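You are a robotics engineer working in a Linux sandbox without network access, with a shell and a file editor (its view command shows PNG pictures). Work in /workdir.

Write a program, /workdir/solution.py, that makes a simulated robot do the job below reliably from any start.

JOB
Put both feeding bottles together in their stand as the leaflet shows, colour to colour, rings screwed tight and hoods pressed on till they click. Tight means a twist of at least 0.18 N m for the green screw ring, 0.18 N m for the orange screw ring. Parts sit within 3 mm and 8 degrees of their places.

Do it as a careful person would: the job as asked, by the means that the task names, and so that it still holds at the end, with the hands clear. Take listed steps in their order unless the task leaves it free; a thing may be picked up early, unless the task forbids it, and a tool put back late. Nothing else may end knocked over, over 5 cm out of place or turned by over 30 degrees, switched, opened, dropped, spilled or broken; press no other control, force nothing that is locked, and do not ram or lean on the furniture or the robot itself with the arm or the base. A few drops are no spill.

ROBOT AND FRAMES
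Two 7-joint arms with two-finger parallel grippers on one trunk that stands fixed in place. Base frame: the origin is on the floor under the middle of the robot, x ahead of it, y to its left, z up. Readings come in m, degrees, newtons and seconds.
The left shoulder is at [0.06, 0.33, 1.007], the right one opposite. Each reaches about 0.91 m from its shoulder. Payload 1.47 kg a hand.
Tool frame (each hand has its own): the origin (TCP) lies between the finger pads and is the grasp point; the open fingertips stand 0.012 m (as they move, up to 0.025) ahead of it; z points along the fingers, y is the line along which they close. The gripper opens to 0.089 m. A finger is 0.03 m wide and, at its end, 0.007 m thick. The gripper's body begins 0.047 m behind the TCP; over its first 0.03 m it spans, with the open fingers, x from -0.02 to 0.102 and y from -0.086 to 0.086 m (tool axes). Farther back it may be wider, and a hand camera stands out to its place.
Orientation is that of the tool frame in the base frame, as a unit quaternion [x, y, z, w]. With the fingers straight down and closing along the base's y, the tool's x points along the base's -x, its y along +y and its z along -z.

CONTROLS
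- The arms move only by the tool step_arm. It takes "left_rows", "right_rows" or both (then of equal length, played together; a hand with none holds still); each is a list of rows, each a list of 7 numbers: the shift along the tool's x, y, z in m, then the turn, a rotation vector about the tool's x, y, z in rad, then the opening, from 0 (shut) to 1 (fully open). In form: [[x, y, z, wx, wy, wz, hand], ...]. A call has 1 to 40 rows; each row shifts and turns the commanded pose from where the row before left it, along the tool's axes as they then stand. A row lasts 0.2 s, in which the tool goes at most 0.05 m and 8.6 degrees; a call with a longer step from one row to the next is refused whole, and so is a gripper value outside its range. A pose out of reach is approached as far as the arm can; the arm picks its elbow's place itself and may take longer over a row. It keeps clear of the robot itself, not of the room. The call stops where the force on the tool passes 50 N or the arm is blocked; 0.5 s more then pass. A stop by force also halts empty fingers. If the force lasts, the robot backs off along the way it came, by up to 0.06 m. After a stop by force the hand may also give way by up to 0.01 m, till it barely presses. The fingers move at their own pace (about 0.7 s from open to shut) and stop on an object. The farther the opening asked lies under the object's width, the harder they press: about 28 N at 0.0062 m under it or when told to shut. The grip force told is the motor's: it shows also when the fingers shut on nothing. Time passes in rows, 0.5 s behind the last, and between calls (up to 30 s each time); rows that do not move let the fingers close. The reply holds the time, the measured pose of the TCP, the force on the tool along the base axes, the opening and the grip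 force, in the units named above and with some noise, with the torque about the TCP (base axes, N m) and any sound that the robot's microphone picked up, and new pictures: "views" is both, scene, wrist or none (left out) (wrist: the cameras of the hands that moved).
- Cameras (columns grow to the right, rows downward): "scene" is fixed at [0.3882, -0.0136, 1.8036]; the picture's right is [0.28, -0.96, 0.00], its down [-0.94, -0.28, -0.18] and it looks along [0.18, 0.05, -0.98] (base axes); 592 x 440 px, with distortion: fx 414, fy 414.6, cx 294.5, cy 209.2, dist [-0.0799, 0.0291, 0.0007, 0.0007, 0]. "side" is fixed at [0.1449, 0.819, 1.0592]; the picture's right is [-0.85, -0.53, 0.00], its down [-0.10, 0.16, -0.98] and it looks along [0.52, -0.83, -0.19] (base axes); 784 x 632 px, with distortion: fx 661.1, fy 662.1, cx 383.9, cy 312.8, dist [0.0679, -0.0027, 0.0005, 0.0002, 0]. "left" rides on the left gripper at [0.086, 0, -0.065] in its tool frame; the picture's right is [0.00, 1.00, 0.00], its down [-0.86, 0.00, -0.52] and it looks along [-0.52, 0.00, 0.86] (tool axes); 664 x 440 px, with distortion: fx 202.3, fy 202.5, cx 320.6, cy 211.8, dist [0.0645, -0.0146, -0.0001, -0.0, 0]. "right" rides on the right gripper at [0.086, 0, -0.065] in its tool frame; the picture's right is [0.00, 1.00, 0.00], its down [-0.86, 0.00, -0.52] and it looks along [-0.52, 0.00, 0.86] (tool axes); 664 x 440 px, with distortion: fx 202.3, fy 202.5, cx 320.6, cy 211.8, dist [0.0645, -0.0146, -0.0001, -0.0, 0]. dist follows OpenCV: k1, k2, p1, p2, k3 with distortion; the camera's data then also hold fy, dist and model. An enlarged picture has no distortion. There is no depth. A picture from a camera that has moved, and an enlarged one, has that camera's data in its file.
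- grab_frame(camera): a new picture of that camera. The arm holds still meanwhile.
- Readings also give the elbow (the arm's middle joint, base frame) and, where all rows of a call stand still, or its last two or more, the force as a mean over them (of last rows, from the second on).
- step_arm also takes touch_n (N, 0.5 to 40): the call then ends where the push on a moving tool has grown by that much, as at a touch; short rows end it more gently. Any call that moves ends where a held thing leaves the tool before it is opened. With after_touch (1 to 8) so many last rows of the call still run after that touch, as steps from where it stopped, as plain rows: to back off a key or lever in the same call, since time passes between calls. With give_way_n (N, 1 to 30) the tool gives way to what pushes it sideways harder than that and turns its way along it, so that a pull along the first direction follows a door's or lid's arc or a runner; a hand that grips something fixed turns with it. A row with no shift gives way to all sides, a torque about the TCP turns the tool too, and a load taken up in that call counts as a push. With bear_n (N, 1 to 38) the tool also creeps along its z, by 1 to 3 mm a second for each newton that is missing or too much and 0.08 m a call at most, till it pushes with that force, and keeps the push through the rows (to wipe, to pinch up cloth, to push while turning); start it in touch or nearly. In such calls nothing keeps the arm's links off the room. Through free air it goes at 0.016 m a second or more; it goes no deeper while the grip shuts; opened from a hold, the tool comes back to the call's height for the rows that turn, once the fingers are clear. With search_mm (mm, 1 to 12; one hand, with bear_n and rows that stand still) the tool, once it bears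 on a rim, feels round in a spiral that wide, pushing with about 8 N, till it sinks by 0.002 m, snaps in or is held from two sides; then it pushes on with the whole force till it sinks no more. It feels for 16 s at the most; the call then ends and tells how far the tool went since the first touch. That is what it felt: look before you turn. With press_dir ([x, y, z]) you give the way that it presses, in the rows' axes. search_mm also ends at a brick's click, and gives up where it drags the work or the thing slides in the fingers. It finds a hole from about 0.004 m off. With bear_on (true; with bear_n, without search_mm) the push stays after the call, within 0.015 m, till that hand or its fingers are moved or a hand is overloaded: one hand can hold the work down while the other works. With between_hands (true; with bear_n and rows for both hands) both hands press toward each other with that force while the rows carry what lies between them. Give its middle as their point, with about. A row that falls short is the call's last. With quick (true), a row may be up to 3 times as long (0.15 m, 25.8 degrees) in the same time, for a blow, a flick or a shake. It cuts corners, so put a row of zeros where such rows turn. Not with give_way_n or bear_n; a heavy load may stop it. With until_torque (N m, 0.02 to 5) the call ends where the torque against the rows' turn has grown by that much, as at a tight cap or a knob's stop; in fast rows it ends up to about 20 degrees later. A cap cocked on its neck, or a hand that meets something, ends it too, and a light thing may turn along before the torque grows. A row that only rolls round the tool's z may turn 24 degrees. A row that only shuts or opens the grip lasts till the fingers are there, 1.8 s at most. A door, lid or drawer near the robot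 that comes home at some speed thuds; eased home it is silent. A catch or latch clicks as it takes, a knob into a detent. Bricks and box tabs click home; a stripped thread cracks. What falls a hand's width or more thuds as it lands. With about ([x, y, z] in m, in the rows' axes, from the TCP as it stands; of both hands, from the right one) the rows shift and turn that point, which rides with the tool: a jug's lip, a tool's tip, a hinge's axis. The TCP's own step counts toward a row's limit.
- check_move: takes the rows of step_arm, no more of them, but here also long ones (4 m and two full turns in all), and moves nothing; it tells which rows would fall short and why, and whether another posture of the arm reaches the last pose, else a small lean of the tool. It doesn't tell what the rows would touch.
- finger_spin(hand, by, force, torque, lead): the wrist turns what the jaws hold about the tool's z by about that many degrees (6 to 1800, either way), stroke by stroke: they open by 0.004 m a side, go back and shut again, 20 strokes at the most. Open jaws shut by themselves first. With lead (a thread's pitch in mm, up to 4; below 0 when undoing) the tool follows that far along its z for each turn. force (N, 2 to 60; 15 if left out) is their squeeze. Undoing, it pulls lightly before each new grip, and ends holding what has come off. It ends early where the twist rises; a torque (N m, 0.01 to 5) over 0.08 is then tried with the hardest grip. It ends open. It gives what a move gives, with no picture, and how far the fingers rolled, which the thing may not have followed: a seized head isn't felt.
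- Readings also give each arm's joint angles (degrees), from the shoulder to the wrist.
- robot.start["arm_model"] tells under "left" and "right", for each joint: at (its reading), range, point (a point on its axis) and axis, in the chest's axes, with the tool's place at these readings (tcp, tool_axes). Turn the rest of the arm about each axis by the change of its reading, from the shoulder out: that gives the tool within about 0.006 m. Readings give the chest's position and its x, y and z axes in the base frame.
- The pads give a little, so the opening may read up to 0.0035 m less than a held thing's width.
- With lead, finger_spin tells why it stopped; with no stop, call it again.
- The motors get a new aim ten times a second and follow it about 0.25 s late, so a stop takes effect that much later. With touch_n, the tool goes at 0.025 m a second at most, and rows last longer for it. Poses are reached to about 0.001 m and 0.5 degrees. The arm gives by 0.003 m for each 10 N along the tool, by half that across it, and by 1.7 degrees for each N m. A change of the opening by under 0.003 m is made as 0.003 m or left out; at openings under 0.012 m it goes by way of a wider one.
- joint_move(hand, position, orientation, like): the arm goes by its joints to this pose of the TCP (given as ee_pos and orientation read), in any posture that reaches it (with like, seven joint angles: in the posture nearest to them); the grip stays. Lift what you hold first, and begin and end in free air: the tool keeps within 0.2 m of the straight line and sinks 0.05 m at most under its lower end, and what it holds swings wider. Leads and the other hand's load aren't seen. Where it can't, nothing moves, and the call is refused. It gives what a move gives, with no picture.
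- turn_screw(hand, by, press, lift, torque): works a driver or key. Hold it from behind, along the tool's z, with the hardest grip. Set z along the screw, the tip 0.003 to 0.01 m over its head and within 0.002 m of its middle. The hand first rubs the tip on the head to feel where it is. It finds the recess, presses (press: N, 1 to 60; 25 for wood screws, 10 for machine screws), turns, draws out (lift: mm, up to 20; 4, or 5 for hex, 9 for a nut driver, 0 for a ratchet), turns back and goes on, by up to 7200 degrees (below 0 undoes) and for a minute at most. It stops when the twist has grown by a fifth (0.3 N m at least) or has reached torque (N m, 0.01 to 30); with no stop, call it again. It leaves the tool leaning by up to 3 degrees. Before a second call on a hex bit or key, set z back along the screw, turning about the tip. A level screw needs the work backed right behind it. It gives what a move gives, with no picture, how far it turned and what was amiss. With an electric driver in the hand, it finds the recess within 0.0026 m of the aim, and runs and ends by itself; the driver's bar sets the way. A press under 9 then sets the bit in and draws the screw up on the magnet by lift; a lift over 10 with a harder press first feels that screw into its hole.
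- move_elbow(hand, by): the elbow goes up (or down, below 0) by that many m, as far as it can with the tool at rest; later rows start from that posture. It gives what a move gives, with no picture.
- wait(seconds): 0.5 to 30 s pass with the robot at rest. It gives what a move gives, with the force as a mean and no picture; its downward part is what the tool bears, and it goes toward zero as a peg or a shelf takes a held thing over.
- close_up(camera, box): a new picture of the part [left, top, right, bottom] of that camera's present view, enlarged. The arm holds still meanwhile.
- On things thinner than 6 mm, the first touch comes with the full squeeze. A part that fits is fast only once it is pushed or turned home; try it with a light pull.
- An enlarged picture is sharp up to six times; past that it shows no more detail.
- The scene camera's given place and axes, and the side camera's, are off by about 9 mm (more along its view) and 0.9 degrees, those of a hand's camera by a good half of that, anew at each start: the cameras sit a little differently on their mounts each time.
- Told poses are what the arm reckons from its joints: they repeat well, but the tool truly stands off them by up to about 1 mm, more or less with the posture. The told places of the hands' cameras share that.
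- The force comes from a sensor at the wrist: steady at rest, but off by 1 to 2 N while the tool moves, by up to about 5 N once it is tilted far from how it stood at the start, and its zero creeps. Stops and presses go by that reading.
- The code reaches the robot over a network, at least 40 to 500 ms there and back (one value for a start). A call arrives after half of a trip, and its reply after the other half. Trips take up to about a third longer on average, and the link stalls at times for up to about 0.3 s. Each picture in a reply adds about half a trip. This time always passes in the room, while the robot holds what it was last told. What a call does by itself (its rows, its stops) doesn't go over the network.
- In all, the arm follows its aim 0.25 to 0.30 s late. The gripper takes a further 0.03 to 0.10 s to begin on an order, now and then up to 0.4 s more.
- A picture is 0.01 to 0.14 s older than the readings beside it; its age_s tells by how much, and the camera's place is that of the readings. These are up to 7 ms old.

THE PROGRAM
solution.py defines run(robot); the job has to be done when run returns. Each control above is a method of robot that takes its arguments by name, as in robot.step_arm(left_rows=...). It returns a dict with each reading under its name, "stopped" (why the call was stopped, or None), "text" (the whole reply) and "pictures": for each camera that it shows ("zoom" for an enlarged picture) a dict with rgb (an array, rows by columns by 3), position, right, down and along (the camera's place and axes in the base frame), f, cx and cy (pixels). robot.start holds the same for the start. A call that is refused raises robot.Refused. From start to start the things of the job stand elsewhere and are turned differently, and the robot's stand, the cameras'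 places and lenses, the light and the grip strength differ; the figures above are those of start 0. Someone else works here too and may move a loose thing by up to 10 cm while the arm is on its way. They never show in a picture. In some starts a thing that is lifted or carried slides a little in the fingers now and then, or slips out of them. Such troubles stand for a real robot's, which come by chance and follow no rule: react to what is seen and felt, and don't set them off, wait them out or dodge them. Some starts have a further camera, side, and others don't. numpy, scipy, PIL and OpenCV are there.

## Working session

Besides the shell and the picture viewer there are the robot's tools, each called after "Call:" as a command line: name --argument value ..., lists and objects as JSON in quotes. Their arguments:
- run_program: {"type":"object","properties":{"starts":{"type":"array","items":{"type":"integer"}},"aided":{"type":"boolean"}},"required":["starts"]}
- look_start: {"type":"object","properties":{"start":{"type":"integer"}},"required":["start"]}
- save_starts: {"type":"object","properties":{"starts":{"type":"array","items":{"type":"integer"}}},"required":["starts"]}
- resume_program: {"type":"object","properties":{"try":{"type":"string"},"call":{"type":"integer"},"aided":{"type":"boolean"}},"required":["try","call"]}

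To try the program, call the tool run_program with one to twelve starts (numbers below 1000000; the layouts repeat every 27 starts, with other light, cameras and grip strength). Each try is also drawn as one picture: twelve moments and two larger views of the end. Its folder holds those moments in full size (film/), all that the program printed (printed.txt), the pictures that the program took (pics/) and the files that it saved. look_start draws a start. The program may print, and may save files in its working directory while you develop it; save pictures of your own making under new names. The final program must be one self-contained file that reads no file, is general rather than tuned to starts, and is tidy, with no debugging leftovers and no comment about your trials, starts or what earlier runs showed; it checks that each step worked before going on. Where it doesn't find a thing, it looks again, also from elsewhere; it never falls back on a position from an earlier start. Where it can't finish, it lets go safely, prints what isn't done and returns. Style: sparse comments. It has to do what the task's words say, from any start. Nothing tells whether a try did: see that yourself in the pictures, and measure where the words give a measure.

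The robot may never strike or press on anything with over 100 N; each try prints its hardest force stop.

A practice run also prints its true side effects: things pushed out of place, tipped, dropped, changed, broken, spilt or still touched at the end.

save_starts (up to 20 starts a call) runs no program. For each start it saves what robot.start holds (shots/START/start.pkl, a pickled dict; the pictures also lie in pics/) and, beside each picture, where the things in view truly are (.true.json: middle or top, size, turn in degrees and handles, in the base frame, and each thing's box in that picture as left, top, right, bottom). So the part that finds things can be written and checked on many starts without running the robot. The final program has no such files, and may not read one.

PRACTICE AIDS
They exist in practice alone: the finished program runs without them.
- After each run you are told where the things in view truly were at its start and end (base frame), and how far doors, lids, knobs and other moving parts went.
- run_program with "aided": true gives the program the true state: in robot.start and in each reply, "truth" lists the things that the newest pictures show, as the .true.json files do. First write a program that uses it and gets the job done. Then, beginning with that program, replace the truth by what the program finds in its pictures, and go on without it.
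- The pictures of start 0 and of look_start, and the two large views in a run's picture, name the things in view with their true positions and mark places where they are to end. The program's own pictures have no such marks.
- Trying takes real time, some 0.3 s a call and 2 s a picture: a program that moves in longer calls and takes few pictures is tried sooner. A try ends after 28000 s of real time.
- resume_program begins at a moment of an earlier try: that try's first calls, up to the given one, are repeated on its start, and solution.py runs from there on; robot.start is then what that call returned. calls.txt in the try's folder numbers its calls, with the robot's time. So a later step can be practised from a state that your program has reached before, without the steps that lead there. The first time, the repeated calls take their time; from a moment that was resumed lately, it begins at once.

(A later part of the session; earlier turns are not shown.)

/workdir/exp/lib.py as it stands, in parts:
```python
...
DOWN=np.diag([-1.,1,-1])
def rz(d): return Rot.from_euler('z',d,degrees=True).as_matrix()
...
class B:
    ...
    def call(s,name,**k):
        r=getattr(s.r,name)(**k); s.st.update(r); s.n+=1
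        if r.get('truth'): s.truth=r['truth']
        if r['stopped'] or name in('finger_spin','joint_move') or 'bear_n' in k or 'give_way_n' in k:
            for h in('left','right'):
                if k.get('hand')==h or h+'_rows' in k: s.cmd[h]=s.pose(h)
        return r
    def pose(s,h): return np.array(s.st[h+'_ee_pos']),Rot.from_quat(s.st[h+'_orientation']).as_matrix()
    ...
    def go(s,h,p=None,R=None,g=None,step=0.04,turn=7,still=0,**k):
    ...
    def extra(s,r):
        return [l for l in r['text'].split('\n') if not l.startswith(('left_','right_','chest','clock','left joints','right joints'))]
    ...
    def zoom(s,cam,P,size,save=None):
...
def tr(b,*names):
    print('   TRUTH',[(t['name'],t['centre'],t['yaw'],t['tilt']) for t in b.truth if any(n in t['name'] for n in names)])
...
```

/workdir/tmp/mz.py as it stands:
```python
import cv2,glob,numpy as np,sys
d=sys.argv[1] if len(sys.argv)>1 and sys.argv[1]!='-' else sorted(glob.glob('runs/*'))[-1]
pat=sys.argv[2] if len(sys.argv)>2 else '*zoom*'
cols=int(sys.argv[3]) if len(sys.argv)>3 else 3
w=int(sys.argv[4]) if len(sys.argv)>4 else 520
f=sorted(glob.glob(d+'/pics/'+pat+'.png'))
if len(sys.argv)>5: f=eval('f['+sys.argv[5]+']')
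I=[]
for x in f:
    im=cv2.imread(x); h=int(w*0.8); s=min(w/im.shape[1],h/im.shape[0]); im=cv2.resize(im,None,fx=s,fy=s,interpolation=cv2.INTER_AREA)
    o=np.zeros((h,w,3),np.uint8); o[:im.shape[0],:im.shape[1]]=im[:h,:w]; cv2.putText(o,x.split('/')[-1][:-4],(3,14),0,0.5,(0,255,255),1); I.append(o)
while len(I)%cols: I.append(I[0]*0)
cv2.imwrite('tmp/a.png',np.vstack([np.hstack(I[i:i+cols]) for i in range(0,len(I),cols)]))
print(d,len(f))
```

Call:
resume_program --try "runs/007_start9" --call 69 --aided true

```text
start 9: the program ran to its end; ended at 144 s after 5 calls; force stops 0; side effects: none; picture: runs/008_start9/film.png
truly, at the start (base frame, m): bottle stand middle [0.6, 0.007, 0.757], turned -86.0 degrees; green feeding bottle middle [0.64, -0.168, 0.799], turned -72.0 degrees; vent tube middle [0.431, 0.165, 0.754], turned -65.0 degrees; teat middle [0.427, -0.006, 0.761], turned -98.0 degrees; orange feeding bottle middle [0.696, -0.266, 0.799], turned 57.0 degrees; vent tube middle [0.717, 0.347, 0.753], turned 87.0 degrees; teat middle [0.694, 0.113, 0.761], turned 168.0 degrees; green screw ring middle [0.527, 0.197, 0.75], turned 65.0 degrees; green hood middle [0.472, -0.24, 0.765], turned -26.0 degrees; orange screw ring middle [0.436, -0.095, 0.75], turned 73.0 degrees; orange hood middle [0.468, 0.3, 0.765], turned -80.0 degrees; cone sieve middle [0.465, -0.42, 0.774], turned -90.0 degrees; press bowl middle [0.629, -0.4, 0.773], turned -12.0 degrees; pulp cup middle [0.465, -0.53, 0.769], turned -90.0 degrees; drip rack middle [0.65, 0.28, 0.774], turned -90.0 degrees
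truly, at the end (base frame, m): bottle stand middle [0.6, 0.006, 0.757], turned -86.0 degrees; green feeding bottle middle [0.596, 0.052, 0.809], turned -117.0 degrees; vent tube middle [0.596, 0.052, 0.845], turned 45.0 degrees; teat middle [0.596, 0.052, 0.892], turned -97.0 degrees; orange feeding bottle middle [0.603, -0.039, 0.809], turned 57.0 degrees; vent tube middle [0.717, 0.347, 0.753], turned 87.0 degrees; teat middle [0.694, 0.113, 0.761], turned 168.0 degrees; green screw ring middle [0.596, 0.052, 0.872], turned 66.0 degrees; green hood middle [0.472, -0.24, 0.765], turned -26.0 degrees; orange screw ring middle [0.436, -0.095, 0.75], turned 73.0 degrees; orange hood middle [0.468, 0.3, 0.765], turned -80.0 degrees; leaflet middle [0.837, 0.045, 0.873], turned -89.0 degrees; drip rack middle [0.65, 0.28, 0.774], turned -90.0 degrees; cone sieve middle [0.465, -0.42, 0.774], turned -90.0 degrees; press bowl middle [0.629, -0.4, 0.773], turned -12.0 degrees
1 t 135.8 [0.596, 0.0527, 0.8894] F [0.4, 0.0, -0.1] T [0.0, 0.07, 0.02] op 0.0688 0.1 q [-6.4, 38.0, 45.0, 88.2, -28.6, 65.8, -155.3] None ['fingers rolled: 360.0', 'strokes: 3']
   TRUTH [('bottle stand', [0.6, 0.006, 0.757], -86.0, 0), ('green feeding bottle', [0.596, 0.052, 0.809], -117.0, 0), ('green screw ring', [0.596, 0.052, 0.872], 66.0, 0)]
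[[ 0.2802  0.5736  0.7698]
 [ 0.1962 -0.8192  0.539 ]
 [ 0.9397  0.     -0.342 ]]
4 right t 143.7 at [ 0.4808 -0.0294  0.9102] err [-0.7 -0.6  0.9] 0.18 F [-0.2, 0.6, 0.1] Tz -0.11 op 0.0712 0.1  [] q [152, -60, -105, 152, 17, -74, -60]
```

```bash
cd /workdir; cat > exp/e5.py <<'E'
def show(b,h,r):
    print(b.n,'t',r['clock'],r[h+'_ee_pos'],'F',r[h+'_wrist_force'],'T',r[h+'_ft_torque'],'op',r[h+'_opening'],r[h+'_grasp_force'],'q7',r[h+'_joint angles'][6],r['stopped'],b.extra(r))
def run(robot):
    b=B(robot)
    G=np.array([0.5965,0.052,0.868])
    r=b.call('finger_spin',hand='left',by=100,lead=4,force=15,torque=0.22); show(b,'left',r)
    b.zoom('side',G+[0,0,-0.02],0.16); tr(b,'green s','green f','stand')
    R=b.cmd['right'][1]; z=R[:,2]
    az=np.radians(20); t=np.radians(80)
    z=np.array([np.cos(az)*np.sin(t),np.sin(az)*np.sin(t),-np.cos(t)]); y=np.array([np.sin(az),-np.cos(az),0]); R=np.array([np.cross(y,z),y,z]).T
    H=G+[0,0,-0.065]-z*0.012
    b.go('right',H-z*0.08,R,g=0.75)
    b.go('right',H,R,step=0.02,touch_n=5)
    b.go('right',g=0.5,still=3)
    b.zoom('side',G+[0,0,-0.02],0.3); tr(b,'green s','green f','stand')
    for k in range(4):
        r=b.call('finger_spin',hand='left',by=250,lead=4,force=15,torque=0.22); show(b,'left',r)
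        b.zoom('side',G+[0,0,-0.02],0.16); tr(b,'green s','green f','stand')
        if r['stopped']: break
E
cat exp/lib.py exp/e5.py > solution.py
```

```text
(no output)
```

Call:
resume_program --try "runs/008_start9" --call 74 --aided true

```text
start 9: the program ran to its end; ended at 229 s after 13 calls; force stops 0; side effects: fb green is still touched; picture: runs/009_start9/film.png
truly, at the start (base frame, m): bottle stand middle [0.6, 0.007, 0.757], turned -86.0 degrees; green feeding bottle middle [0.64, -0.168, 0.799], turned -72.0 degrees; vent tube middle [0.431, 0.165, 0.754], turned -65.0 degrees; teat middle [0.427, -0.006, 0.761], turned -98.0 degrees; orange feeding bottle middle [0.696, -0.266, 0.799], turned 57.0 degrees; vent tube middle [0.717, 0.347, 0.753], turned 87.0 degrees; teat middle [0.694, 0.113, 0.761], turned 168.0 degrees; green screw ring middle [0.527, 0.197, 0.75], turned 65.0 degrees; green hood middle [0.472, -0.24, 0.765], turned -26.0 degrees; orange screw ring middle [0.436, -0.095, 0.75], turned 73.0 degrees; orange hood middle [0.468, 0.3, 0.765], turned -80.0 degrees; cone sieve middle [0.465, -0.42, 0.774], turned -90.0 degrees; press bowl middle [0.629, -0.4, 0.773], turned -12.0 degrees; pulp cup middle [0.465, -0.53, 0.769], turned -90.0 degrees; drip rack middle [0.65, 0.28, 0.774], turned -90.0 degrees
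truly, at the end (base frame, m): bottle stand middle [0.6, 0.006, 0.757], turned -86.0 degrees; green feeding bottle middle [0.597, 0.051, 0.809], turned 143.0 degrees; vent tube middle [0.597, 0.051, 0.846], turned -56.0 degrees; teat middle [0.597, 0.05, 0.892], turned 162.0 degrees; orange feeding bottle middle [0.603, -0.039, 0.809], turned 56.0 degrees; vent tube middle [0.717, 0.347, 0.753], turned 87.0 degrees; teat middle [0.694, 0.113, 0.761], turned 168.0 degrees; green screw ring middle [0.597, 0.051, 0.866], turned 154.0 degrees; green hood middle [0.472, -0.24, 0.765], turned -26.0 degrees; orange screw ring middle [0.436, -0.095, 0.75], turned 73.0 degrees; orange hood middle [0.468, 0.3, 0.765], turned -80.0 degrees; leaflet middle [0.837, 0.045, 0.873], turned -89.0 degrees; drip rack middle [0.65, 0.28, 0.774], turned -90.0 degrees; press bowl middle [0.629, -0.4, 0.773], turned -12.0 degrees
1 t 164.2 [0.5974, 0.053, 0.8893] F [0.3, 0.1, -0.4] T [-0.01, 0.03, 0.02] op 0.068 0.1 q7 -137.5 None ['fingers rolled: 100.0', 'strokes: 2']
   TRUTH [('bottle stand', [0.6, 0.006, 0.757], -86.0, 0), ('green feeding bottle', [0.596, 0.052, 0.809], 143.0, 0), ('green screw ring', [0.596, 0.052, 0.872], -34.0, 0)]
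4 right t 166.5 at [0.5124 0.0204 0.8184] err [ 1.  -0.6 -0.6] 0.47 F [-0.7, 0.0, -1.0] Tz -0.05 op 0.0664 0.1  [] q [169, -110, -104, 123, -14, -94, -90]
5 right t 170.4 at [0.5862 0.0471 0.8045] err [ 0.8 -0.9 -0.6] 0.20 F [-0.8, 0.4, -0.1] Tz -0.11 op 0.0664 0.1  [] q [174, -107, -103, 107, -11, -83, -84]
6 right t 172.2 at [0.5863 0.0471 0.8049] err [ 0.9 -0.9 -0.2] 0.31 F [-0.6, 0.3, 0.4] Tz -0.08 op 0.0536 24.9  [] q [174, -107, -103, 107, -11, -83, -84]
   TRUTH [('bottle stand', [0.6, 0.006, 0.757], -86.0, 0), ('green feeding bottle', [0.597, 0.051, 0.809], 143.0, 0), ('green screw ring', [0.597, 0.051, 0.872], -35.0, 0)]
8 t 197.8 [0.5968, 0.0514, 0.8873] F [0.5, 0.0, 0.0] T [0.0, 0.07, 0.01] op 0.0688 0.1 q7 -35.4 None ['fingers rolled: 250.0', 'strokes: 3']
   TRUTH [('bottle stand', [0.6, 0.006, 0.757], -86.0, 0), ('green feeding bottle', [0.597, 0.051, 0.809], 143.0, 0), ('green screw ring', [0.597, 0.051, 0.87], 76.0, 0)]
10 t 216.5 [0.5967, 0.0515, 0.8847] F [0.5, 0.3, -0.1] T [-0.04, 0.07, -0.01] op 0.0688 0.0 q7 -100.9 None ['fingers rolled: 250.0', 'strokes: 3']
   TRUTH [('bottle stand', [0.6, 0.006, 0.757], -86.0, 0), ('green feeding bottle', [0.597, 0.051, 0.809], 143.0, 0), ('green screw ring', [0.597, 0.051, 0.867], -174.0, 0)]
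12 t 229.2 [0.5969, 0.0515, 0.8847] F [0.5, 0.1, -0.3] T [-0.01, 0.07, 0.0] op 0.0688 0.2 q7 -129.1 the twist at the wrist rose to the torque asked for ['fingers rolled: 21.0', 'strokes: 2', 'stopped: the twist at the wrist rose to the torque asked for']
   TRUTH [('bottle stand', [0.6, 0.006, 0.757], -86.0, 0), ('green feeding bottle', [0.597, 0.051, 0.809], 143.0, 0), ('green screw ring', [0.597, 0.051, 0.866], 154.0, 0)]
```

```bash
cd /workdir; python3 tmp/mz.py - '*zoom*' 4 420; cut -c1-330 $(ls -d runs/* | tail -1)/printed.txt | head -9
```

```text
runs/009_start9 6
1 t 164.2 [0.5974, 0.053, 0.8893] F [0.3, 0.1, -0.4] T [-0.01, 0.03, 0.02] op 0.068 0.1 q7 -137.5 None ['fingers rolled: 100.0', 'strokes: 2']
   TRUTH [('bottle stand', [0.6, 0.006, 0.757], -86.0, 0), ('green feeding bottle', [0.596, 0.052, 0.809], 143.0, 0), ('green screw ring', [0.596, 0.052, 0.872], -34.0, 0)]
4 right t 166.5 at [0.5124 0.0204 0.8184] err [ 1.  -0.6 -0.6] 0.47 F [-0.7, 0.0, -1.0] Tz -0.05 op 0.0664 0.1  [] q [169, -110, -104, 123, -14, -94, -90]
5 right t 170.4 at [0.5862 0.0471 0.8045] err [ 0.8 -0.9 -0.6] 0.20 F [-0.8, 0.4, -0.1] Tz -0.11 op 0.0664 0.1  [] q [174, -107, -103, 107, -11, -83, -84]
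6 right t 172.2 at [0.5863 0.0471 0.8049] err [ 0.9 -0.9 -0.2] 0.31 F [-0.6, 0.3, 0.4] Tz -0.08 op 0.0536 24.9  [] q [174, -107, -103, 107, -11, -83, -84]
   TRUTH [('bottle stand', [0.6, 0.006, 0.757], -86.0, 0), ('green feeding bottle', [0.597, 0.051, 0.809], 143.0, 0), ('green screw ring', [0.597, 0.051, 0.872], -35.0, 0)]
8 t 197.8 [0.5968, 0.0514, 0.8873] F [0.5, 0.0, 0.0] T [0.0, 0.07, 0.01] op 0.0688 0.1 q7 -35.4 None ['fingers rolled: 250.0', 'strokes: 3']
   TRUTH [('bottle stand', [0.6, 0.006, 0.757], -86.0, 0), ('green feeding bottle', [0.597, 0.051, 0.809], 143.0, 0), ('green screw ring', [0.597, 0.051, 0.87], 76.0, 0)]
10 t 216.5 [0.5967, 0.0515, 0.8847] F [0.5, 0.3, -0.1] T [-0.04, 0.07, -0.01] op 0.0688 0.0 q7 -100.9 None ['fingers rolled: 250.0', 'strokes: 3']
```

View /workdir/tmp/a.png

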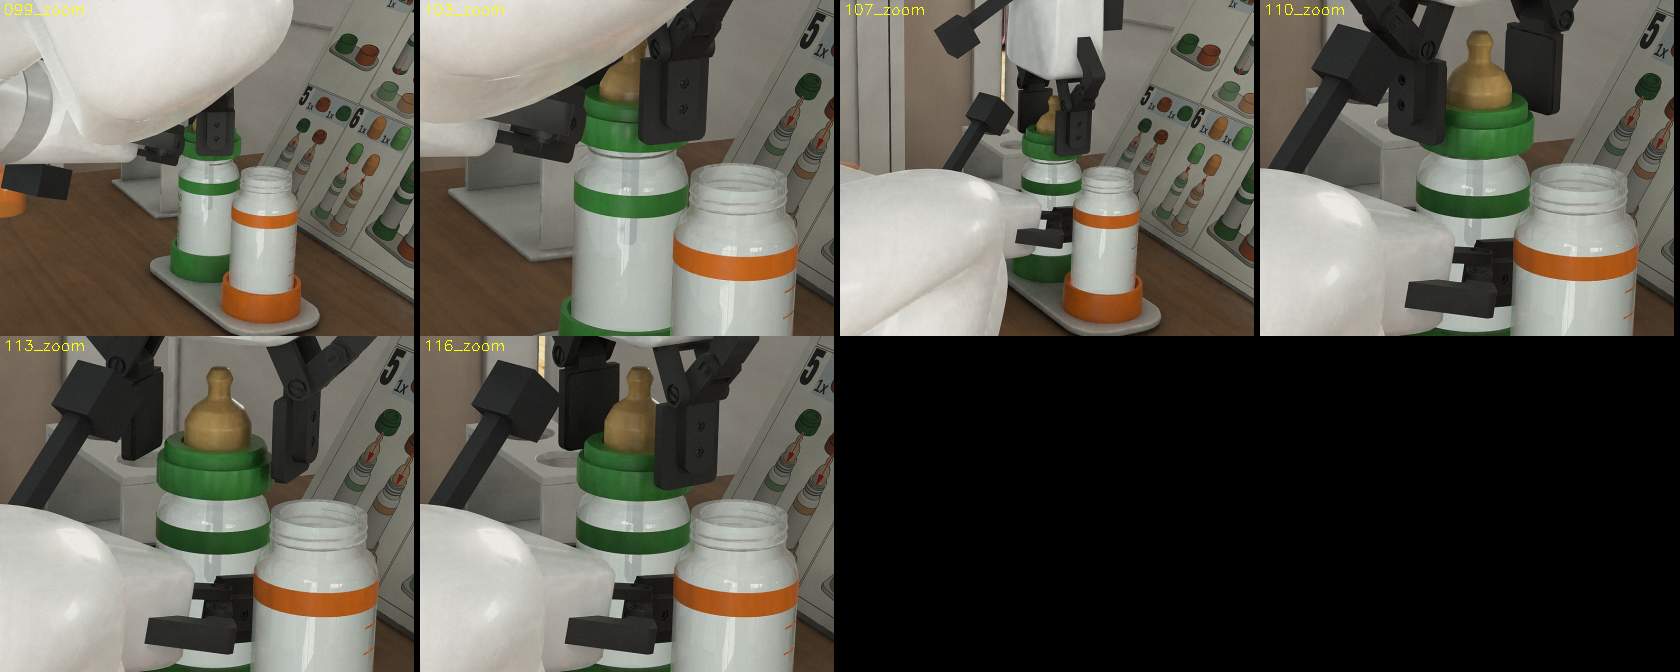

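```bash
cd /workdir
cat > exp/e6.py <<'E'
def run(robot):
    b=B(robot)
    import builtins
    b.go('left',g=0.0,still=3)
    out=[]
    def turn(d):
        r=b.call('step_arm',left_rows=[[0,0,0,0,0,np.radians(d),0]]+[[0]*7]*2)
        R=b.pose('left')[1]
        out.append('%.1f:%.2f/%.2f'%(np.degrees(np.arctan2(R[1,0],R[0,0])),r['left_ft_torque'][2],r['right_ft_torque'][2])+str(b.extra(r) or ''))
        return r['left_ft_torque'][2]
    for k in range(30):
        if abs(turn(3))>0.36: break
    print(out); out.clear()
    b.call('grab_frame',camera='side'); tr(b,'green s','green f')
    for k in range(14): turn(-1.5 if k<8 else -4)
    print(out); out.clear()
    b.call('grab_frame',camera='side'); tr(b,'green s','green f')
    for k in range(30):
        turn(5)
    print(out)
    b.call('grab_frame',camera='side'); tr(b,'green s','green f')
E
cat exp/lib.py exp/e6.py > solution.py
```

```text
(no output)
```

Call:
resume_program --try "runs/009_start9" --call 85 --aided true

```text
start 9: the program ran to its end; ended at 288 s after 62 calls; force stops 0; side effects: fb green is still touched; fb green ring is still touched; picture: runs/010_start9/film.png
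truly, at the start (base frame, m): bottle stand middle [0.6, 0.007, 0.757], turned -86.0 degrees; green feeding bottle middle [0.64, -0.168, 0.799], turned -72.0 degrees; vent tube middle [0.431, 0.165, 0.754], turned -65.0 degrees; teat middle [0.427, -0.006, 0.761], turned -98.0 degrees; orange feeding bottle middle [0.696, -0.266, 0.799], turned 57.0 degrees; vent tube middle [0.717, 0.347, 0.753], turned 87.0 degrees; teat middle [0.694, 0.113, 0.761], turned 168.0 degrees; green screw ring middle [0.527, 0.197, 0.75], turned 65.0 degrees; green hood middle [0.472, -0.24, 0.765], turned -26.0 degrees; orange screw ring middle [0.436, -0.095, 0.75], turned 73.0 degrees; orange hood middle [0.468, 0.3, 0.765], turned -80.0 degrees; cone sieve middle [0.465, -0.42, 0.774], turned -90.0 degrees; press bowl middle [0.629, -0.4, 0.773], turned -12.0 degrees; pulp cup middle [0.465, -0.53, 0.769], turned -90.0 degrees; drip rack middle [0.65, 0.28, 0.774], turned -90.0 degrees
truly, at the end (base frame, m): bottle stand middle [0.6, 0.005, 0.757], turned -85.0 degrees; green feeding bottle middle [0.596, 0.051, 0.809], turned 142.0 degrees; vent tube middle [0.596, 0.05, 0.846], turned -57.0 degrees; teat middle [0.596, 0.05, 0.892], turned 161.0 degrees; orange feeding bottle middle [0.603, -0.04, 0.809], turned 57.0 degrees; vent tube middle [0.717, 0.347, 0.753], turned 87.0 degrees; teat middle [0.694, 0.113, 0.761], turned 168.0 degrees; green screw ring middle [0.596, 0.051, 0.866], turned 145.0 degrees; green hood middle [0.472, -0.24, 0.765], turned -26.0 degrees; orange screw ring middle [0.436, -0.095, 0.75], turned 73.0 degrees; orange hood middle [0.468, 0.3, 0.765], turned -80.0 degrees; leaflet middle [0.837, 0.045, 0.873], turned -89.0 degrees; drip rack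 middle [0.65, 0.28, 0.774], turned -90.0 degrees; press bowl middle [0.629, -0.4, 0.773], turned -12.0 degrees
H [('green feeding bottle', [0.597, 0.051, 0.809], 144.0, 0), ('green screw ring', [0.597, 0.051, 0.867], 180.0, 0)]
['-150.9:0.05/-0.15', '-155.5:0.06/-0.16', '-160.7:0.12/-0.19', '-165.6:0.19/-0.24', '-170.5:0.25/-0.34', '-175.1:0.33/-0.37', '179.7:0.29/-0.32', '175.3:0.55/-0.58', '169.7:0.30/-0.35', '165.6:0.80/-0.84', '160.5:0.75/-0.76', '155.2:0.64/-0.69', '150.0:0.38/-0.42', '145.1:0.59/-0.63', '140.6:0.89/-0.88', '135.5:0.69/-0.66', '130.2:0.55/-0.63', '124.8:0.38/-0.45', '120.9:0.75/-0.80', "120.8:0.75/-0.78['left hand out of reach, approached as far as the arm can: row 1 (row 1: joint 7 at its end (1 is at the shoulder); short by 0.002 m and 6.0 degrees)']", "120.8:0.68/-0.74['left hand out of reach, approached as far as the arm can: row 1 (row 1: joint 7 at its end (1 is at the shoulder); short by 0.0 m and 5.0 degrees)']", "120.8:0.69/-0.72['left hand out of reach, approached as far as the arm can: row 1 (row 1: joint 7 at its end (1 is at the shoulder); short by 0.0 m and 5.0 degrees)']", "120.8:0.75/-0.80['left hand out of reach, approached as far as the arm can: row 1 (row 1: joint 7 at its end (1 is at the shoulder); short by 0.0 m and 5.0 degrees)']", "120.8:0.73/-0.74['left hand out of reach, approached as far as the arm can: row 1 (row 1: joint 7 at its end (1 is at the shoulder); short by 0.0 m and 5.0 degrees)']", "120.8:0.60/-0.61['left hand out of reach, approached as far as the arm can: row 1 (row 1: joint 7 at its end (1 is at the shoulder); short by 0.0 m and 5.0 degrees)']", "120.9:0.51/-0.55['left hand out of reach, approached as far as the arm can: row 1 (row 1: joint 7 at its end (1 is at the shoulder); short by 0.0 m and 5.0 degrees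)']", "120.8:0.67/-0.70['left hand out of reach, approached as far as the arm can: row 1 (row 1: joint 7 at its end (1 is at the shoulder); short by 0.0 m and 5.0 degrees)']", "120.8:0.62/-0.64['left hand out of reach, approached as far as the arm can: row 1 (row 1: joint 7 at its end (1 is at the shoulder); short by 0.0 m and 5.0 degrees)']", "120.8:0.66/-0.72['left hand out of reach, approached as far as the arm can: row 1 (row 1: joint 7 at its end (1 is at the shoulder); short by 0.0 m and 5.0 degrees)']", "120.8:0.67/-0.75['left hand out of reach, approached as far as the arm can: row 1 (row 1: joint 7 at its end (1 is at the shoulder); short by 0.0 m and 5.0 degrees)']"]
   TRUTH [('green feeding bottle', [0.596, 0.051, 0.809], 142.0, 0), ('green screw ring', [0.596, 0.051, 0.866], 145.0, 0)]
```

```bash
cd /workdir; head -4 runs/010_start9/printed.txt | cut -c1-700; sed -n 5p runs/010_start9/printed.txt | cut -c1-200;  sed -n 4p runs/010_start9/printed.txt | cut -c1-10
```

```text
1 left t 218.6 at [0.597  0.0515 0.8847] err [ 0.2 -0.1  0.2] 0.11 F [0.2, -0.2, 0.0] Tz -0.01 op 0.0549 27.5  [] q [4, 33, 30, 90, -18, 62, -101]
['-142.7:0.04/-0.17', '-145.8:0.04/-0.11', '-148.8:0.03/-0.14', '-151.6:0.03/-0.12', '-154.7:0.09/-0.21', '-157.7:0.11/-0.24', '-160.5:0.16/-0.28', '-163.6:0.18/-0.31', '-166.6:0.19/-0.31', '-169.4:0.25/-0.34', '-172.5:0.31/-0.38', '-175.2:0.33/-0.41', '-178.3:0.29/-0.41', '179.2:0.43/-0.49']
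   TRUTH [('green feeding bottle', [0.597, 0.051, 0.809], 143.0, 0), ('green screw ring', [0.597, 0.051, 0.866], 145.0, 0)]
['179.8:0.14/-0.20', '-179.4:-0.19/0.13', '-177.9:-0.31/0.28', '-176.7:-0.32/0.27', '-175.0:-0.32/0.26', '-173.3:-0.31/0.24', '-171.9:-0.28/0.20', '-170.5:-0.29/0.22', '-166.2:-0.22/0.13', '-162.2:-0.15/0.03', '-158.0:-0.11/-0.04', '-153.9:-0.06/-0.05', '-149.9:-0.02/-0.10', '-145.9:0.00/-0.09']
   TRUTH [('green feeding bottle', [0.597, 0.051, 0.809], 144.0, 0), ('green screw ring', [0.597, 0.051, 0.867], 180.0, 0)]
['179.8:0.
```

```bash
cd /workdir
cat > exp/e7.py <<'E'
def run(robot):
    b=B(robot)
    b.go('left',g=0.0,still=3)
    def turn(d,F,n=8):
        r=b.call('step_arm',left_rows=[[0]*7]*4+[[0,0,0,0,0,np.radians(d/n),0]]*n,bear_n=F)
        R=b.pose('left')[1]
        print(F,'yaw %.1f'%np.degrees(np.arctan2(R[1,0],R[0,0])),r['left_ee_pos'],r['left_wrist_force'],r['left_ft_torque'],r['left_opening'],r['stopped'],b.extra(r),r['left_joint angles'][6])
        b.call('grab_frame',camera='side'); tr(b,'green s','green f','stand')
    turn(-40,3)
    turn(-100,3,16)
    for F in (4,8,15,25): turn(30,F)
E
cat exp/lib.py exp/e7.py > solution.py
```

```text
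(no output)
```

Call:
resume_program --try "runs/007_start9" --call 69 --aided true

```text
start 9: the program ran to its end; ended at 132 s after 13 calls; force stops 0; side effects: fb green ring is still touched; picture: runs/011_start9/film.png
truly, at the start (base frame, m): bottle stand middle [0.6, 0.007, 0.757], turned -86.0 degrees; green feeding bottle middle [0.64, -0.168, 0.799], turned -72.0 degrees; vent tube middle [0.431, 0.165, 0.754], turned -65.0 degrees; teat middle [0.427, -0.006, 0.761], turned -98.0 degrees; orange feeding bottle middle [0.696, -0.266, 0.799], turned 57.0 degrees; vent tube middle [0.717, 0.347, 0.753], turned 87.0 degrees; teat middle [0.694, 0.113, 0.761], turned 168.0 degrees; green screw ring middle [0.527, 0.197, 0.75], turned 65.0 degrees; green hood middle [0.472, -0.24, 0.765], turned -26.0 degrees; orange screw ring middle [0.436, -0.095, 0.75], turned 73.0 degrees; orange hood middle [0.468, 0.3, 0.765], turned -80.0 degrees; cone sieve middle [0.465, -0.42, 0.774], turned -90.0 degrees; press bowl middle [0.629, -0.4, 0.773], turned -12.0 degrees; pulp cup middle [0.465, -0.53, 0.769], turned -90.0 degrees; drip rack middle [0.65, 0.28, 0.774], turned -90.0 degrees
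truly, at the end (base frame, m): bottle stand middle [0.6, 0.006, 0.757], turned -86.0 degrees; green feeding bottle middle [0.598, 0.051, 0.809], turned 0.0 degrees; vent tube middle [0.598, 0.051, 0.845], turned 161.0 degrees; teat middle [0.599, 0.051, 0.892], turned 19.0 degrees; orange feeding bottle middle [0.603, -0.039, 0.809], turned 56.0 degrees; vent tube middle [0.717, 0.347, 0.753], turned 87.0 degrees; teat middle [0.694, 0.113, 0.761], turned 168.0 degrees; green screw ring middle [0.599, 0.051, 0.871], turned 88.0 degrees; green hood middle [0.472, -0.24, 0.765], turned -26.0 degrees; orange screw ring middle [0.436, -0.095, 0.75], turned 73.0 degrees; orange hood middle [0.468, 0.3, 0.765], turned -80.0 degrees; leaflet middle [0.837, 0.045, 0.873], turned -89.0 degrees; drip rack middle [0.65, 0.28, 0.774], turned -90.0 degrees; cone sieve middle [0.465, -0.42, 0.774], turned -90.0 degrees; press bowl middle [0.629, -0.4, 0.773], turned -12.0 degrees; pulp cup middle [0.465, -0.53, 0.769], turned -90.0 degrees
1 left t 110.3 at [0.5971 0.0523 0.8899] err [ 0.  -0.1 -0.1] 0.16 F [0.2, 0.2, -0.9] Tz 0.0 op 0.0549 27.3  [] q [-11, 42, 53, 87, -34, 68, -152]
3 yaw -160.1 [0.5973, 0.052, 0.8853] [0.2, 0.2, 2.9] [0.03, 0.04, -0.01] 0.0549 None [] -115.7
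   TRUTH [('bottle stand', [0.6, 0.006, 0.757], -86.0, 0), ('green feeding bottle', [0.597, 0.052, 0.809], -81.0, 0), ('green screw ring', [0.597, 0.052, 0.872], 105.0, 0)]
3 yaw -59.6 [0.5975, 0.0525, 0.8854] [0.8, -0.1, 3.0] [0.04, -0.15, -0.01] 0.0549 None [] -23.0
   TRUTH [('bottle stand', [0.6, 0.006, 0.757], -86.0, 0), ('green feeding bottle', [0.597, 0.052, 0.809], 20.0, 0), ('green screw ring', [0.597, 0.052, 0.872], -155.0, 0)]
4 yaw -89.4 [0.5974, 0.0526, 0.8855] [0.3, 0.0, 3.8] [0.07, -0.04, 0.04] 0.0549 None [] -50.6
   TRUTH [('bottle stand', [0.6, 0.006, 0.757], -86.0, 0), ('green feeding bottle', [0.597, 0.053, 0.809], 2.0, 0), ('green screw ring', [0.597, 0.053, 0.872], 175.0, 0)]
8 yaw -119.7 [0.5978, 0.0522, 0.8849] [-1.3, 0.3, 8.1] [0.05, 0.03, 0.04] 0.0549 None [] -78.9
   TRUTH [('bottle stand', [0.6, 0.006, 0.757], -86.0, 0), ('green feeding bottle', [0.597, 0.052, 0.809], 0.0, 0), ('green screw ring', [0.598, 0.052, 0.872], 145.0, 0)]
15 yaw -149.7 [0.5981, 0.0518, 0.8844] [-1.8, 1.9, 14.1] [0.13, 0.1, 0.05] 0.0549 None [] -106.8
   TRUTH [('bottle stand', [0.6, 0.006, 0.757], -86.0, 0), ('green feeding bottle', [0.598, 0.052, 0.809], 0.0, 0), ('green screw ring', [0.598, 0.052, 0.871], 115.0, 0)]
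25 yaw -179.5 [0.5991, 0.0512, 0.8794] [-5.1, 5.2, 26.3] [0.25, 0.19, 0.03] 0.0543 None [] -133.9
   TRUTH [('bottle stand', [0.6, 0.006, 0.757], -86.0, 0), ('green feeding bottle', [0.598, 0.051, 0.809], 0.0, 1), ('green screw ring', [0.599, 0.051, 0.871], 88.0, 1)]
```

```bash
cd /workdir
cat > exp/e7.py <<'E'
def run(robot):
    b=B(robot)
    G=np.array([0.597,0.052,0.868])
    b.go('left',g=0.75,still=3)
    def turn(d,F,n=8,pre=4,post=0,**k):
        r=b.call('step_arm',left_rows=[[0]*7]*pre+[[0,0,0,0,0,np.radians(d/n),0]]*n+[[0]*7]*post,bear_n=F,**k)
        R=b.pose('left')[1]
        print(F,'yaw %.1f'%np.degrees(np.arctan2(R[1,0],R[0,0])),r['left_ee_pos'],r['left_wrist_force'],r['left_ft_torque'],r['left_opening'],(r['stopped'] or '')[:50],[x[:60] for x in b.extra(r)],r['left_joint angles'][6])
        return r
    def look(): b.zoom('side',G,0.12); tr(b,'green s','green f','stand')
    for k in range(3):
        back=np.radians(150-b.st['left_joint angles'][6])
        b.go('left',b.pose('left')[0]+[0,0,0.004] if k else G+[0,0,0.033],g=0.68,still=2)
        b.call('step_arm',left_rows=[[0,0,0,0,0,-back/16,0.68]]*16); b.cmd['left']=b.pose('left')
        b.go('left',g=0.0,still=3)
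        r=turn(280,20 if k==0 else 36,28,pre=6,until_torque=0.2)
        look()
        if r['stopped']: break
    for k in range(8): turn(4,38,2,pre=2,post=2)
    look()
E
cat exp/lib.py exp/e7.py > solution.py
```

```text
(no output)
```

Call:
resume_program --try "runs/007_start9" --call 69 --aided true

```text
start 9: the program ran to its end; ended at 151 s after 21 calls; force stops 0; side effects: fb green is still touched; fb green teat is still touched; fb green ring is still touched; picture: runs/012_start9/film.png
truly, at the start (base frame, m): bottle stand middle [0.6, 0.007, 0.757], turned -86.0 degrees; green feeding bottle middle [0.64, -0.168, 0.799], turned -72.0 degrees; vent tube middle [0.431, 0.165, 0.754], turned -65.0 degrees; teat middle [0.427, -0.006, 0.761], turned -98.0 degrees; orange feeding bottle middle [0.696, -0.266, 0.799], turned 57.0 degrees; vent tube middle [0.717, 0.347, 0.753], turned 87.0 degrees; teat middle [0.694, 0.113, 0.761], turned 168.0 degrees; green screw ring middle [0.527, 0.197, 0.75], turned 65.0 degrees; green hood middle [0.472, -0.24, 0.765], turned -26.0 degrees; orange screw ring middle [0.436, -0.095, 0.75], turned 73.0 degrees; orange hood middle [0.468, 0.3, 0.765], turned -80.0 degrees; cone sieve middle [0.465, -0.42, 0.774], turned -90.0 degrees; press bowl middle [0.629, -0.4, 0.773], turned -12.0 degrees; pulp cup middle [0.465, -0.53, 0.769], turned -90.0 degrees; drip rack middle [0.65, 0.28, 0.774], turned -90.0 degrees
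truly, at the end (base frame, m): bottle stand middle [0.603, 0.006, 0.757], turned -87.0 degrees; green feeding bottle middle [0.603, 0.051, 0.81], turned -149.0 degrees; vent tube middle [0.604, 0.05, 0.846], turned -10.0 degrees; teat middle [0.605, 0.049, 0.889], turned -155.0 degrees; orange feeding bottle middle [0.605, -0.04, 0.809], turned 55.0 degrees; vent tube middle [0.717, 0.347, 0.753], turned 87.0 degrees; teat middle [0.694, 0.113, 0.761], turned 168.0 degrees; green screw ring middle [0.605, 0.05, 0.869], turned 73.0 degrees; green hood middle [0.472, -0.24, 0.765], turned -26.0 degrees; orange screw ring middle [0.436, -0.095, 0.75], turned 73.0 degrees; orange hood middle [0.468, 0.3, 0.765], turned -80.0 degrees; leaflet middle [0.837, 0.045, 0.873], turned -89.0 degrees; drip rack middle [0.65, 0.28, 0.774], turned -90.0 degrees; cone sieve middle [0.465, -0.42, 0.774], turned -90.0 degrees; press bowl middle [0.629, -0.4, 0.773], turned -12.0 degrees; pulp cup middle [0.465, -0.53, 0.769], turned -90.0 degrees
1 left t 110.5 at [0.5971 0.0523 0.8902] err [ 0.  -0.1  0.2] 0.16 F [0.2, -0.1, -0.3] Tz 0.0 op 0.0668 0.1  [] q [-11, 42, 53, 87, -34, 68, -152]
2 left t 111.8 at [0.597  0.0517 0.9015] err [ 0.  -0.3  0.5] 0.16 F [0.3, 0.0, 0.2] Tz 0.01 op 0.0608 0.0  [] q [-11, 41, 53, 86, -34, 70, -153]
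4 left t 117.7 at [0.5969 0.0524 0.9013] err [ 0.5 -0.1  0.4] 0.34 F [0.4, 0.0, 0.0] Tz 0.02 op 0.0484 27.7  [] q [27, 29, 1, 88, 0, 63, 130]
20 yaw -177.5 [0.5986, 0.0513, 0.8977] [-2.9, 3.5, 18.0] [0.26, 0.15, 0.05] 0.0484  [] -132.5
   TRUTH [('bottle stand', [0.6, 0.006, 0.757], -86.0, 0), ('green feeding bottle', [0.598, 0.051, 0.809], -118.0, 1), ('green screw ring', [0.599, 0.051, 0.869], 145.0, 1)]
8 left t 126.8 at [0.5965 0.0519 0.8881] err [ -2.1   0.6 -13.6] 0.58 F [0.5, 0.1, -0.3] Tz 0.01 op 0.0605 0.1  [] q [-8, 39, 47, 88, -30, 66, -132]
10 left t 132.3 at [0.597  0.0517 0.8884] err [ 0.4 -0.3  0.2] 0.16 F [0.2, 0.0, -0.2] Tz 0.02 op 0.0549 28.0  [] q [31, 30, -4, 89, 3, 61, 130]
36 yaw 58.6 [0.598, 0.0495, 0.8634] [-2.4, 0.7, 3.0] [0.12, 0.08, 0.05] 0.0536 stopped in row 12 (left hand): the torque grew by  ['stopped in row 12 (left hand): the torque grew by the amount'] 87.2
   TRUTH [('bottle stand', [0.6, 0.006, 0.757], -86.0, 0), ('green feeding bottle', [0.598, 0.052, 0.809], -121.0, 1), ('green screw ring', [0.599, 0.052, 0.869], 104.0, 1)]
38 yaw 55.3 [0.5982, 0.0485, 0.863] [-17.1, 8.8, 38.8] [0.56, 0.94, 0.31] 0.0536  [] 84.3
38 yaw 51.4 [0.5984, 0.0488, 0.8627] [-17.3, 9.2, 38.4] [0.56, 0.94, 0.31] 0.0536  [] 80.6
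38 yaw 47.3 [0.5999, 0.0493, 0.8602] [-2.2, 0.7, 4.0] [0.07, 0.16, 0.03] 0.054 stopped in row 6 (left hand): the held thing left  ['stopped in row 6 (left hand): the held thing left the tool; '] 77.0
38 yaw 43.8 [0.6019, 0.0494, 0.8593] [-15.1, 8.8, 36.9] [0.63, 0.69, 0.18] 0.054  [] 74.0
38 yaw 40.1 [0.6022, 0.0493, 0.8589] [-14.8, 8.2, 37.4] [0.64, 0.67, 0.31] 0.054  [] 70.6
38 yaw 36.1 [0.6019, 0.0494, 0.8584] [-15.4, 9.3, 37.5] [0.57, 0.71, 0.39] 0.054  [] 66.8
38 yaw 32.2 [0.6015, 0.0493, 0.8581] [-15.5, 8.6, 37.6] [0.51, 0.63, 0.41] 0.054  [] 63.3
38 yaw 28.2 [0.6027, 0.0495, 0.8579] [-15.7, 9.2, 38.6] [0.61, 0.64, 0.37] 0.054  [] 59.5
   TRUTH [('bottle stand', [0.603, 0.006, 0.757], -87.0, 1), ('green feeding bottle', [0.603, 0.051, 0.81], -149.0, 2), ('green screw ring', [0.605, 0.05, 0.869], 73.0, 2)]
```

```bash
cd /workdir; python3 tmp/mz.py - '*zoom*' 4 420 '-3:'; cut -c1-200 $(ls -d runs/* | tail -1)/printed.txt | head -9
```

```text
runs/012_start9 3
1 left t 110.5 at [0.5971 0.0523 0.8902] err [ 0.  -0.1  0.2] 0.16 F [0.2, -0.1, -0.3] Tz 0.0 op 0.0668 0.1  [] q [-11, 42, 53, 87, -34, 68, -152]
2 left t 111.8 at [0.597  0.0517 0.9015] err [ 0.  -0.3  0.5] 0.16 F [0.3, 0.0, 0.2] Tz 0.01 op 0.0608 0.0  [] q [-11, 41, 53, 86, -34, 70, -153]
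4 left t 117.7 at [0.5969 0.0524 0.9013] err [ 0.5 -0.1  0.4] 0.34 F [0.4, 0.0, 0.0] Tz 0.02 op 0.0484 27.7  [] q [27, 29, 1, 88, 0, 63, 130]
20 yaw -177.5 [0.5986, 0.0513, 0.8977] [-2.9, 3.5, 18.0] [0.26, 0.15, 0.05] 0.0484  [] -132.5
   TRUTH [('bottle stand', [0.6, 0.006, 0.757], -86.0, 0), ('green feeding bottle', [0.598, 0.051, 0.809], -118.0, 1), ('green screw ring', [0.599, 0.051, 0.869], 145.0, 1)]
8 left t 126.8 at [0.5965 0.0519 0.8881] err [ -2.1   0.6 -13.6] 0.58 F [0.5, 0.1, -0.3] Tz 0.01 op 0.0605 0.1  [] q [-8, 39, 47, 88, -30, 66, -132]
10 left t 132.3 at [0.597  0.0517 0.8884] err [ 0.4 -0.3  0.2] 0.16 F [0.2, 0.0, -0.2] Tz 0.02 op 0.0549 28.0  [] q [31, 30, -4, 89, 3, 61, 130]
36 yaw 58.6 [0.598, 0.0495, 0.8634] [-2.4, 0.7, 3.0] [0.12, 0.08, 0.05] 0.0536 stopped in row 12 (left hand): the torque grew by  ['stopped in row 12 (left hand): the torque grew by the amount'] 87.2
   TRUTH [('bottle stand', [0.6, 0.006, 0.757], -86.0, 0), ('green feeding bottle', [0.598, 0.052, 0.809], -121.0, 1), ('green screw ring', [0.599, 0.052, 0.869], 104.0, 1)]
```

```bash
cd /workdir
cat > exp/e8.py <<'E'
def run(robot):
    b=B(robot); b.g['left']=0.77
    G=np.array([0.597,0.051,0.868])
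    b.go('left',G+[0,0,0.15]); b.go('left',[0.45,0.3,1.05])
    b.go('right',g=0.75,still=3)
    p,R=b.cmd['right']
    b.go('right',p-R[:,2]*0.08+[0,0,0.02]); b.go('right',p-R[:,2]*0.08+[0,-0.05,0.25])
    r=b.call('joint_move',hand='right',position=[0.472,-0.24,0.98],orientation=Rot.from_matrix(rz(-30)@DOWN).as_quat().tolist(),like=[30,10,-10,110,0,70,-120]); print(b.extra(r),r['clock'],r['right_joint angles'],r['right_ee_pos'])
    Q=np.array([0.472,-0.24,0.74])
    b.go('right',Q+[0,0,0.15],rz(-30)@DOWN,g=0.8)
    b.zoom('right',Q+[0,0,0.02],0.1)
    b.go('right',Q+[0,0,0.033],step=0.03)
    b.go('right',g=0.55,still=3)
    b.zoom('right',Q+[0,0,0.02],0.1)
    b.go('right',Q+[0,0,0.23])
    b.go('right',G+[0,0,0.09])
    b.go('right',G+[0,0,0.02],step=0.005,touch_n=4)
    b.zoom('side',G+[0,0,0.01],0.12); tr(b,'green')
    b.go('right',g=0.8,still=3)
    b.go('right',G+[0,0,0.10])
    b.zoom('side',G+[0,0,0.01],0.12); tr(b,'green')
    b.go('right',g=0.2,still=3)
    b.go('right',G+[0,0,0.06],step=0.005,touch_n=4)
    for k in range(14):
        r=b.go('right',b.cmd['right'][0]-[0,0,0.001],still=2)
        if 'click' in r['text'] or r['right_wrist_force'][2]>42: break
    b.go('right',G+[0,0,0.15])
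    b.zoom('side',G+[0,0,0.01],0.12); tr(b,'green','stand')
E
cat exp/lib.py exp/e8.py > solution.py
```

```text
(no output)
```

Call:
resume_program --try "runs/009_start9" --call 87 --aided true

```text
start 9: the program ran to its end; ended at 281 s after 37 calls; force stops 0; side effects: none; picture: runs/013_start9/film.png
truly, at the start (base frame, m): bottle stand middle [0.6, 0.007, 0.757], turned -86.0 degrees; green feeding bottle middle [0.64, -0.168, 0.799], turned -72.0 degrees; vent tube middle [0.431, 0.165, 0.754], turned -65.0 degrees; teat middle [0.427, -0.006, 0.761], turned -98.0 degrees; orange feeding bottle middle [0.696, -0.266, 0.799], turned 57.0 degrees; vent tube middle [0.717, 0.347, 0.753], turned 87.0 degrees; teat middle [0.694, 0.113, 0.761], turned 168.0 degrees; green screw ring middle [0.527, 0.197, 0.75], turned 65.0 degrees; green hood middle [0.472, -0.24, 0.765], turned -26.0 degrees; orange screw ring middle [0.436, -0.095, 0.75], turned 73.0 degrees; orange hood middle [0.468, 0.3, 0.765], turned -80.0 degrees; cone sieve middle [0.465, -0.42, 0.774], turned -90.0 degrees; press bowl middle [0.629, -0.4, 0.773], turned -12.0 degrees; pulp cup middle [0.465, -0.53, 0.769], turned -90.0 degrees; drip rack middle [0.65, 0.28, 0.774], turned -90.0 degrees
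truly, at the end (base frame, m): bottle stand middle [0.6, 0.006, 0.757], turned -86.0 degrees; green feeding bottle middle [0.597, 0.053, 0.809], turned 143.0 degrees; vent tube middle [0.596, 0.053, 0.845], turned -56.0 degrees; teat middle [0.596, 0.053, 0.892], turned 162.0 degrees; orange feeding bottle middle [0.603, -0.039, 0.809], turned 56.0 degrees; vent tube middle [0.717, 0.347, 0.753], turned 87.0 degrees; teat middle [0.694, 0.113, 0.761], turned 168.0 degrees; green screw ring middle [0.597, 0.053, 0.866], turned 154.0 degrees; green hood middle [0.597, 0.053, 0.896], turned -26.0 degrees; orange screw ring middle [0.436, -0.095, 0.75], turned 73.0 degrees; orange hood middle [0.468, 0.3, 0.765], turned -80.0 degrees; leaflet middle [0.837, 0.045, 0.873], turned -89.0 degrees; drip rack middle [0.65, 0.28, 0.774], turned -90.0 degrees
9 0.1 stopped in row 7 (right hand): the force on the tool changed by as much as  [] q [32, 41, 7, 62, -4, 77, -112]
22 right t 263.0 at [0.5969 0.0512 0.9463] err [0.  0.  0.9] 0.00 F [-0.2, 0.1, 2.4] Tz 0.0 op 0.0179 0.1  [] q [32, 41, 7, 62, -4, 77, -112]
23 right t 264.2 at [0.5969 0.0513 0.9463] err [0.  0.1 1.9] 0.11 F [-0.1, 0.1, 3.8] Tz 0.0 op 0.0179 0.0  [] q [32, 41, 7, 62, -4, 77, -112]
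24 right t 265.5 at [0.5971 0.0515 0.9463] err [0.2 0.3 2.9] 0.11 F [-0.6, -0.3, 4.9] Tz 0.0 op 0.0179 0.0  [] q [32, 41, 7, 62, -4, 77, -112]
25 right t 266.9 at [0.5968 0.0513 0.9462] err [-0.1  0.1  3.8] 0.20 F [-0.1, 0.3, 5.6] Tz 0.0 op 0.0179 0.0  [] q [32, 41, 7, 62, -4, 77, -112]
26 right t 268.1 at [0.5972 0.0516 0.9462] err [0.3 0.4 4.8] 0.16 F [-0.6, -0.2, 6.9] Tz 0.0 op 0.0179 0.1  [] q [32, 41, 7, 62, -5, 77, -112]
27 right t 269.4 at [0.5973 0.0516 0.9461] err [0.4 0.4 5.7] 0.26 F [-0.3, 0.3, 8.2] Tz 0.0 op 0.0179 0.0  [] q [32, 41, 7, 62, -5, 77, -112]
28 right t 270.6 at [0.5971 0.0512 0.9461] err [0.2 0.  6.7] 0.36 F [-0.2, 0.4, 9.1] Tz 0.0 op 0.0179 0.0  [] q [32, 41, 7, 63, -4, 76, -112]
29 right t 271.9 at [0.5976 0.0517 0.9461] err [0.7 0.5 7.7] 0.26 F [-0.9, -0.2, 10.7] Tz 0.01 op 0.0179 0.0  [] q [32, 41, 7, 62, -5, 77, -112]
30 right t 273.1 at [0.5975 0.0514 0.946 ] err [0.6 0.2 8.6] 0.36 F [-0.8, 0.0, 11.5] Tz 0.0 op 0.0179 0.0  [] q [31, 41, 7, 63, -4, 76, -112]
31 right t 274.4 at [0.5974 0.0518 0.946 ] err [0.5 0.6 9.6] 0.43 F [-1.0, -0.3, 12.7] Tz 0.0 op 0.0179 0.0  [] q [32, 41, 7, 63, -5, 76, -112]
32 right t 275.6 at [0.5975 0.0515 0.946 ] err [ 0.6  0.3 10.6] 0.51 F [-1.1, 0.3, 13.5] Tz 0.0 op 0.0179 0.4  [] q [31, 41, 7, 63, -5, 76, -112]
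33 right t 276.9 at [0.5977 0.0516 0.9459] err [ 0.8  0.4 11.5] 0.57 F [-1.2, 0.0, 14.6] Tz 0.0 op 0.0179 0.0  [] q [31, 41, 7, 63, -5, 76, -112]
34 right t 278.1 at [0.598  0.0517 0.9458] err [ 1.1  0.5 12.4] 0.57 F [-1.5, 0.1, 15.8] Tz 0.0 op 0.0179 0.3  [] q [31, 41, 7, 63, -5, 76, -112]
35 right t 279.4 at [0.5984 0.0519 0.9456] err [ 1.5  0.7 13.2] 0.57 F [-1.9, 0.0, 17.3] Tz 0.0 op 0.0179 0.1  [] q [31, 41, 7, 63, -5, 76, -112]
36 right t 280.6 at [0.5971 0.0509 1.0175] err [ 0.1 -0.1 -0.5] 0.00 F [0.1, 0.6, 0.0] Tz -0.01 op 0.0179 0.1  [] q [32, 44, 7, 45, -5, 91, -113]
   TRUTH [('bottle stand', [0.6, 0.006, 0.757], -86.0, 0), ('green feeding bottle', [0.597, 0.053, 0.809], 143.0, 0), ('green screw ring', [0.597, 0.053, 0.866], 154.0, 0), ('green hood', [0.597, 0.053, 0.896], -26.0, 0)]
```

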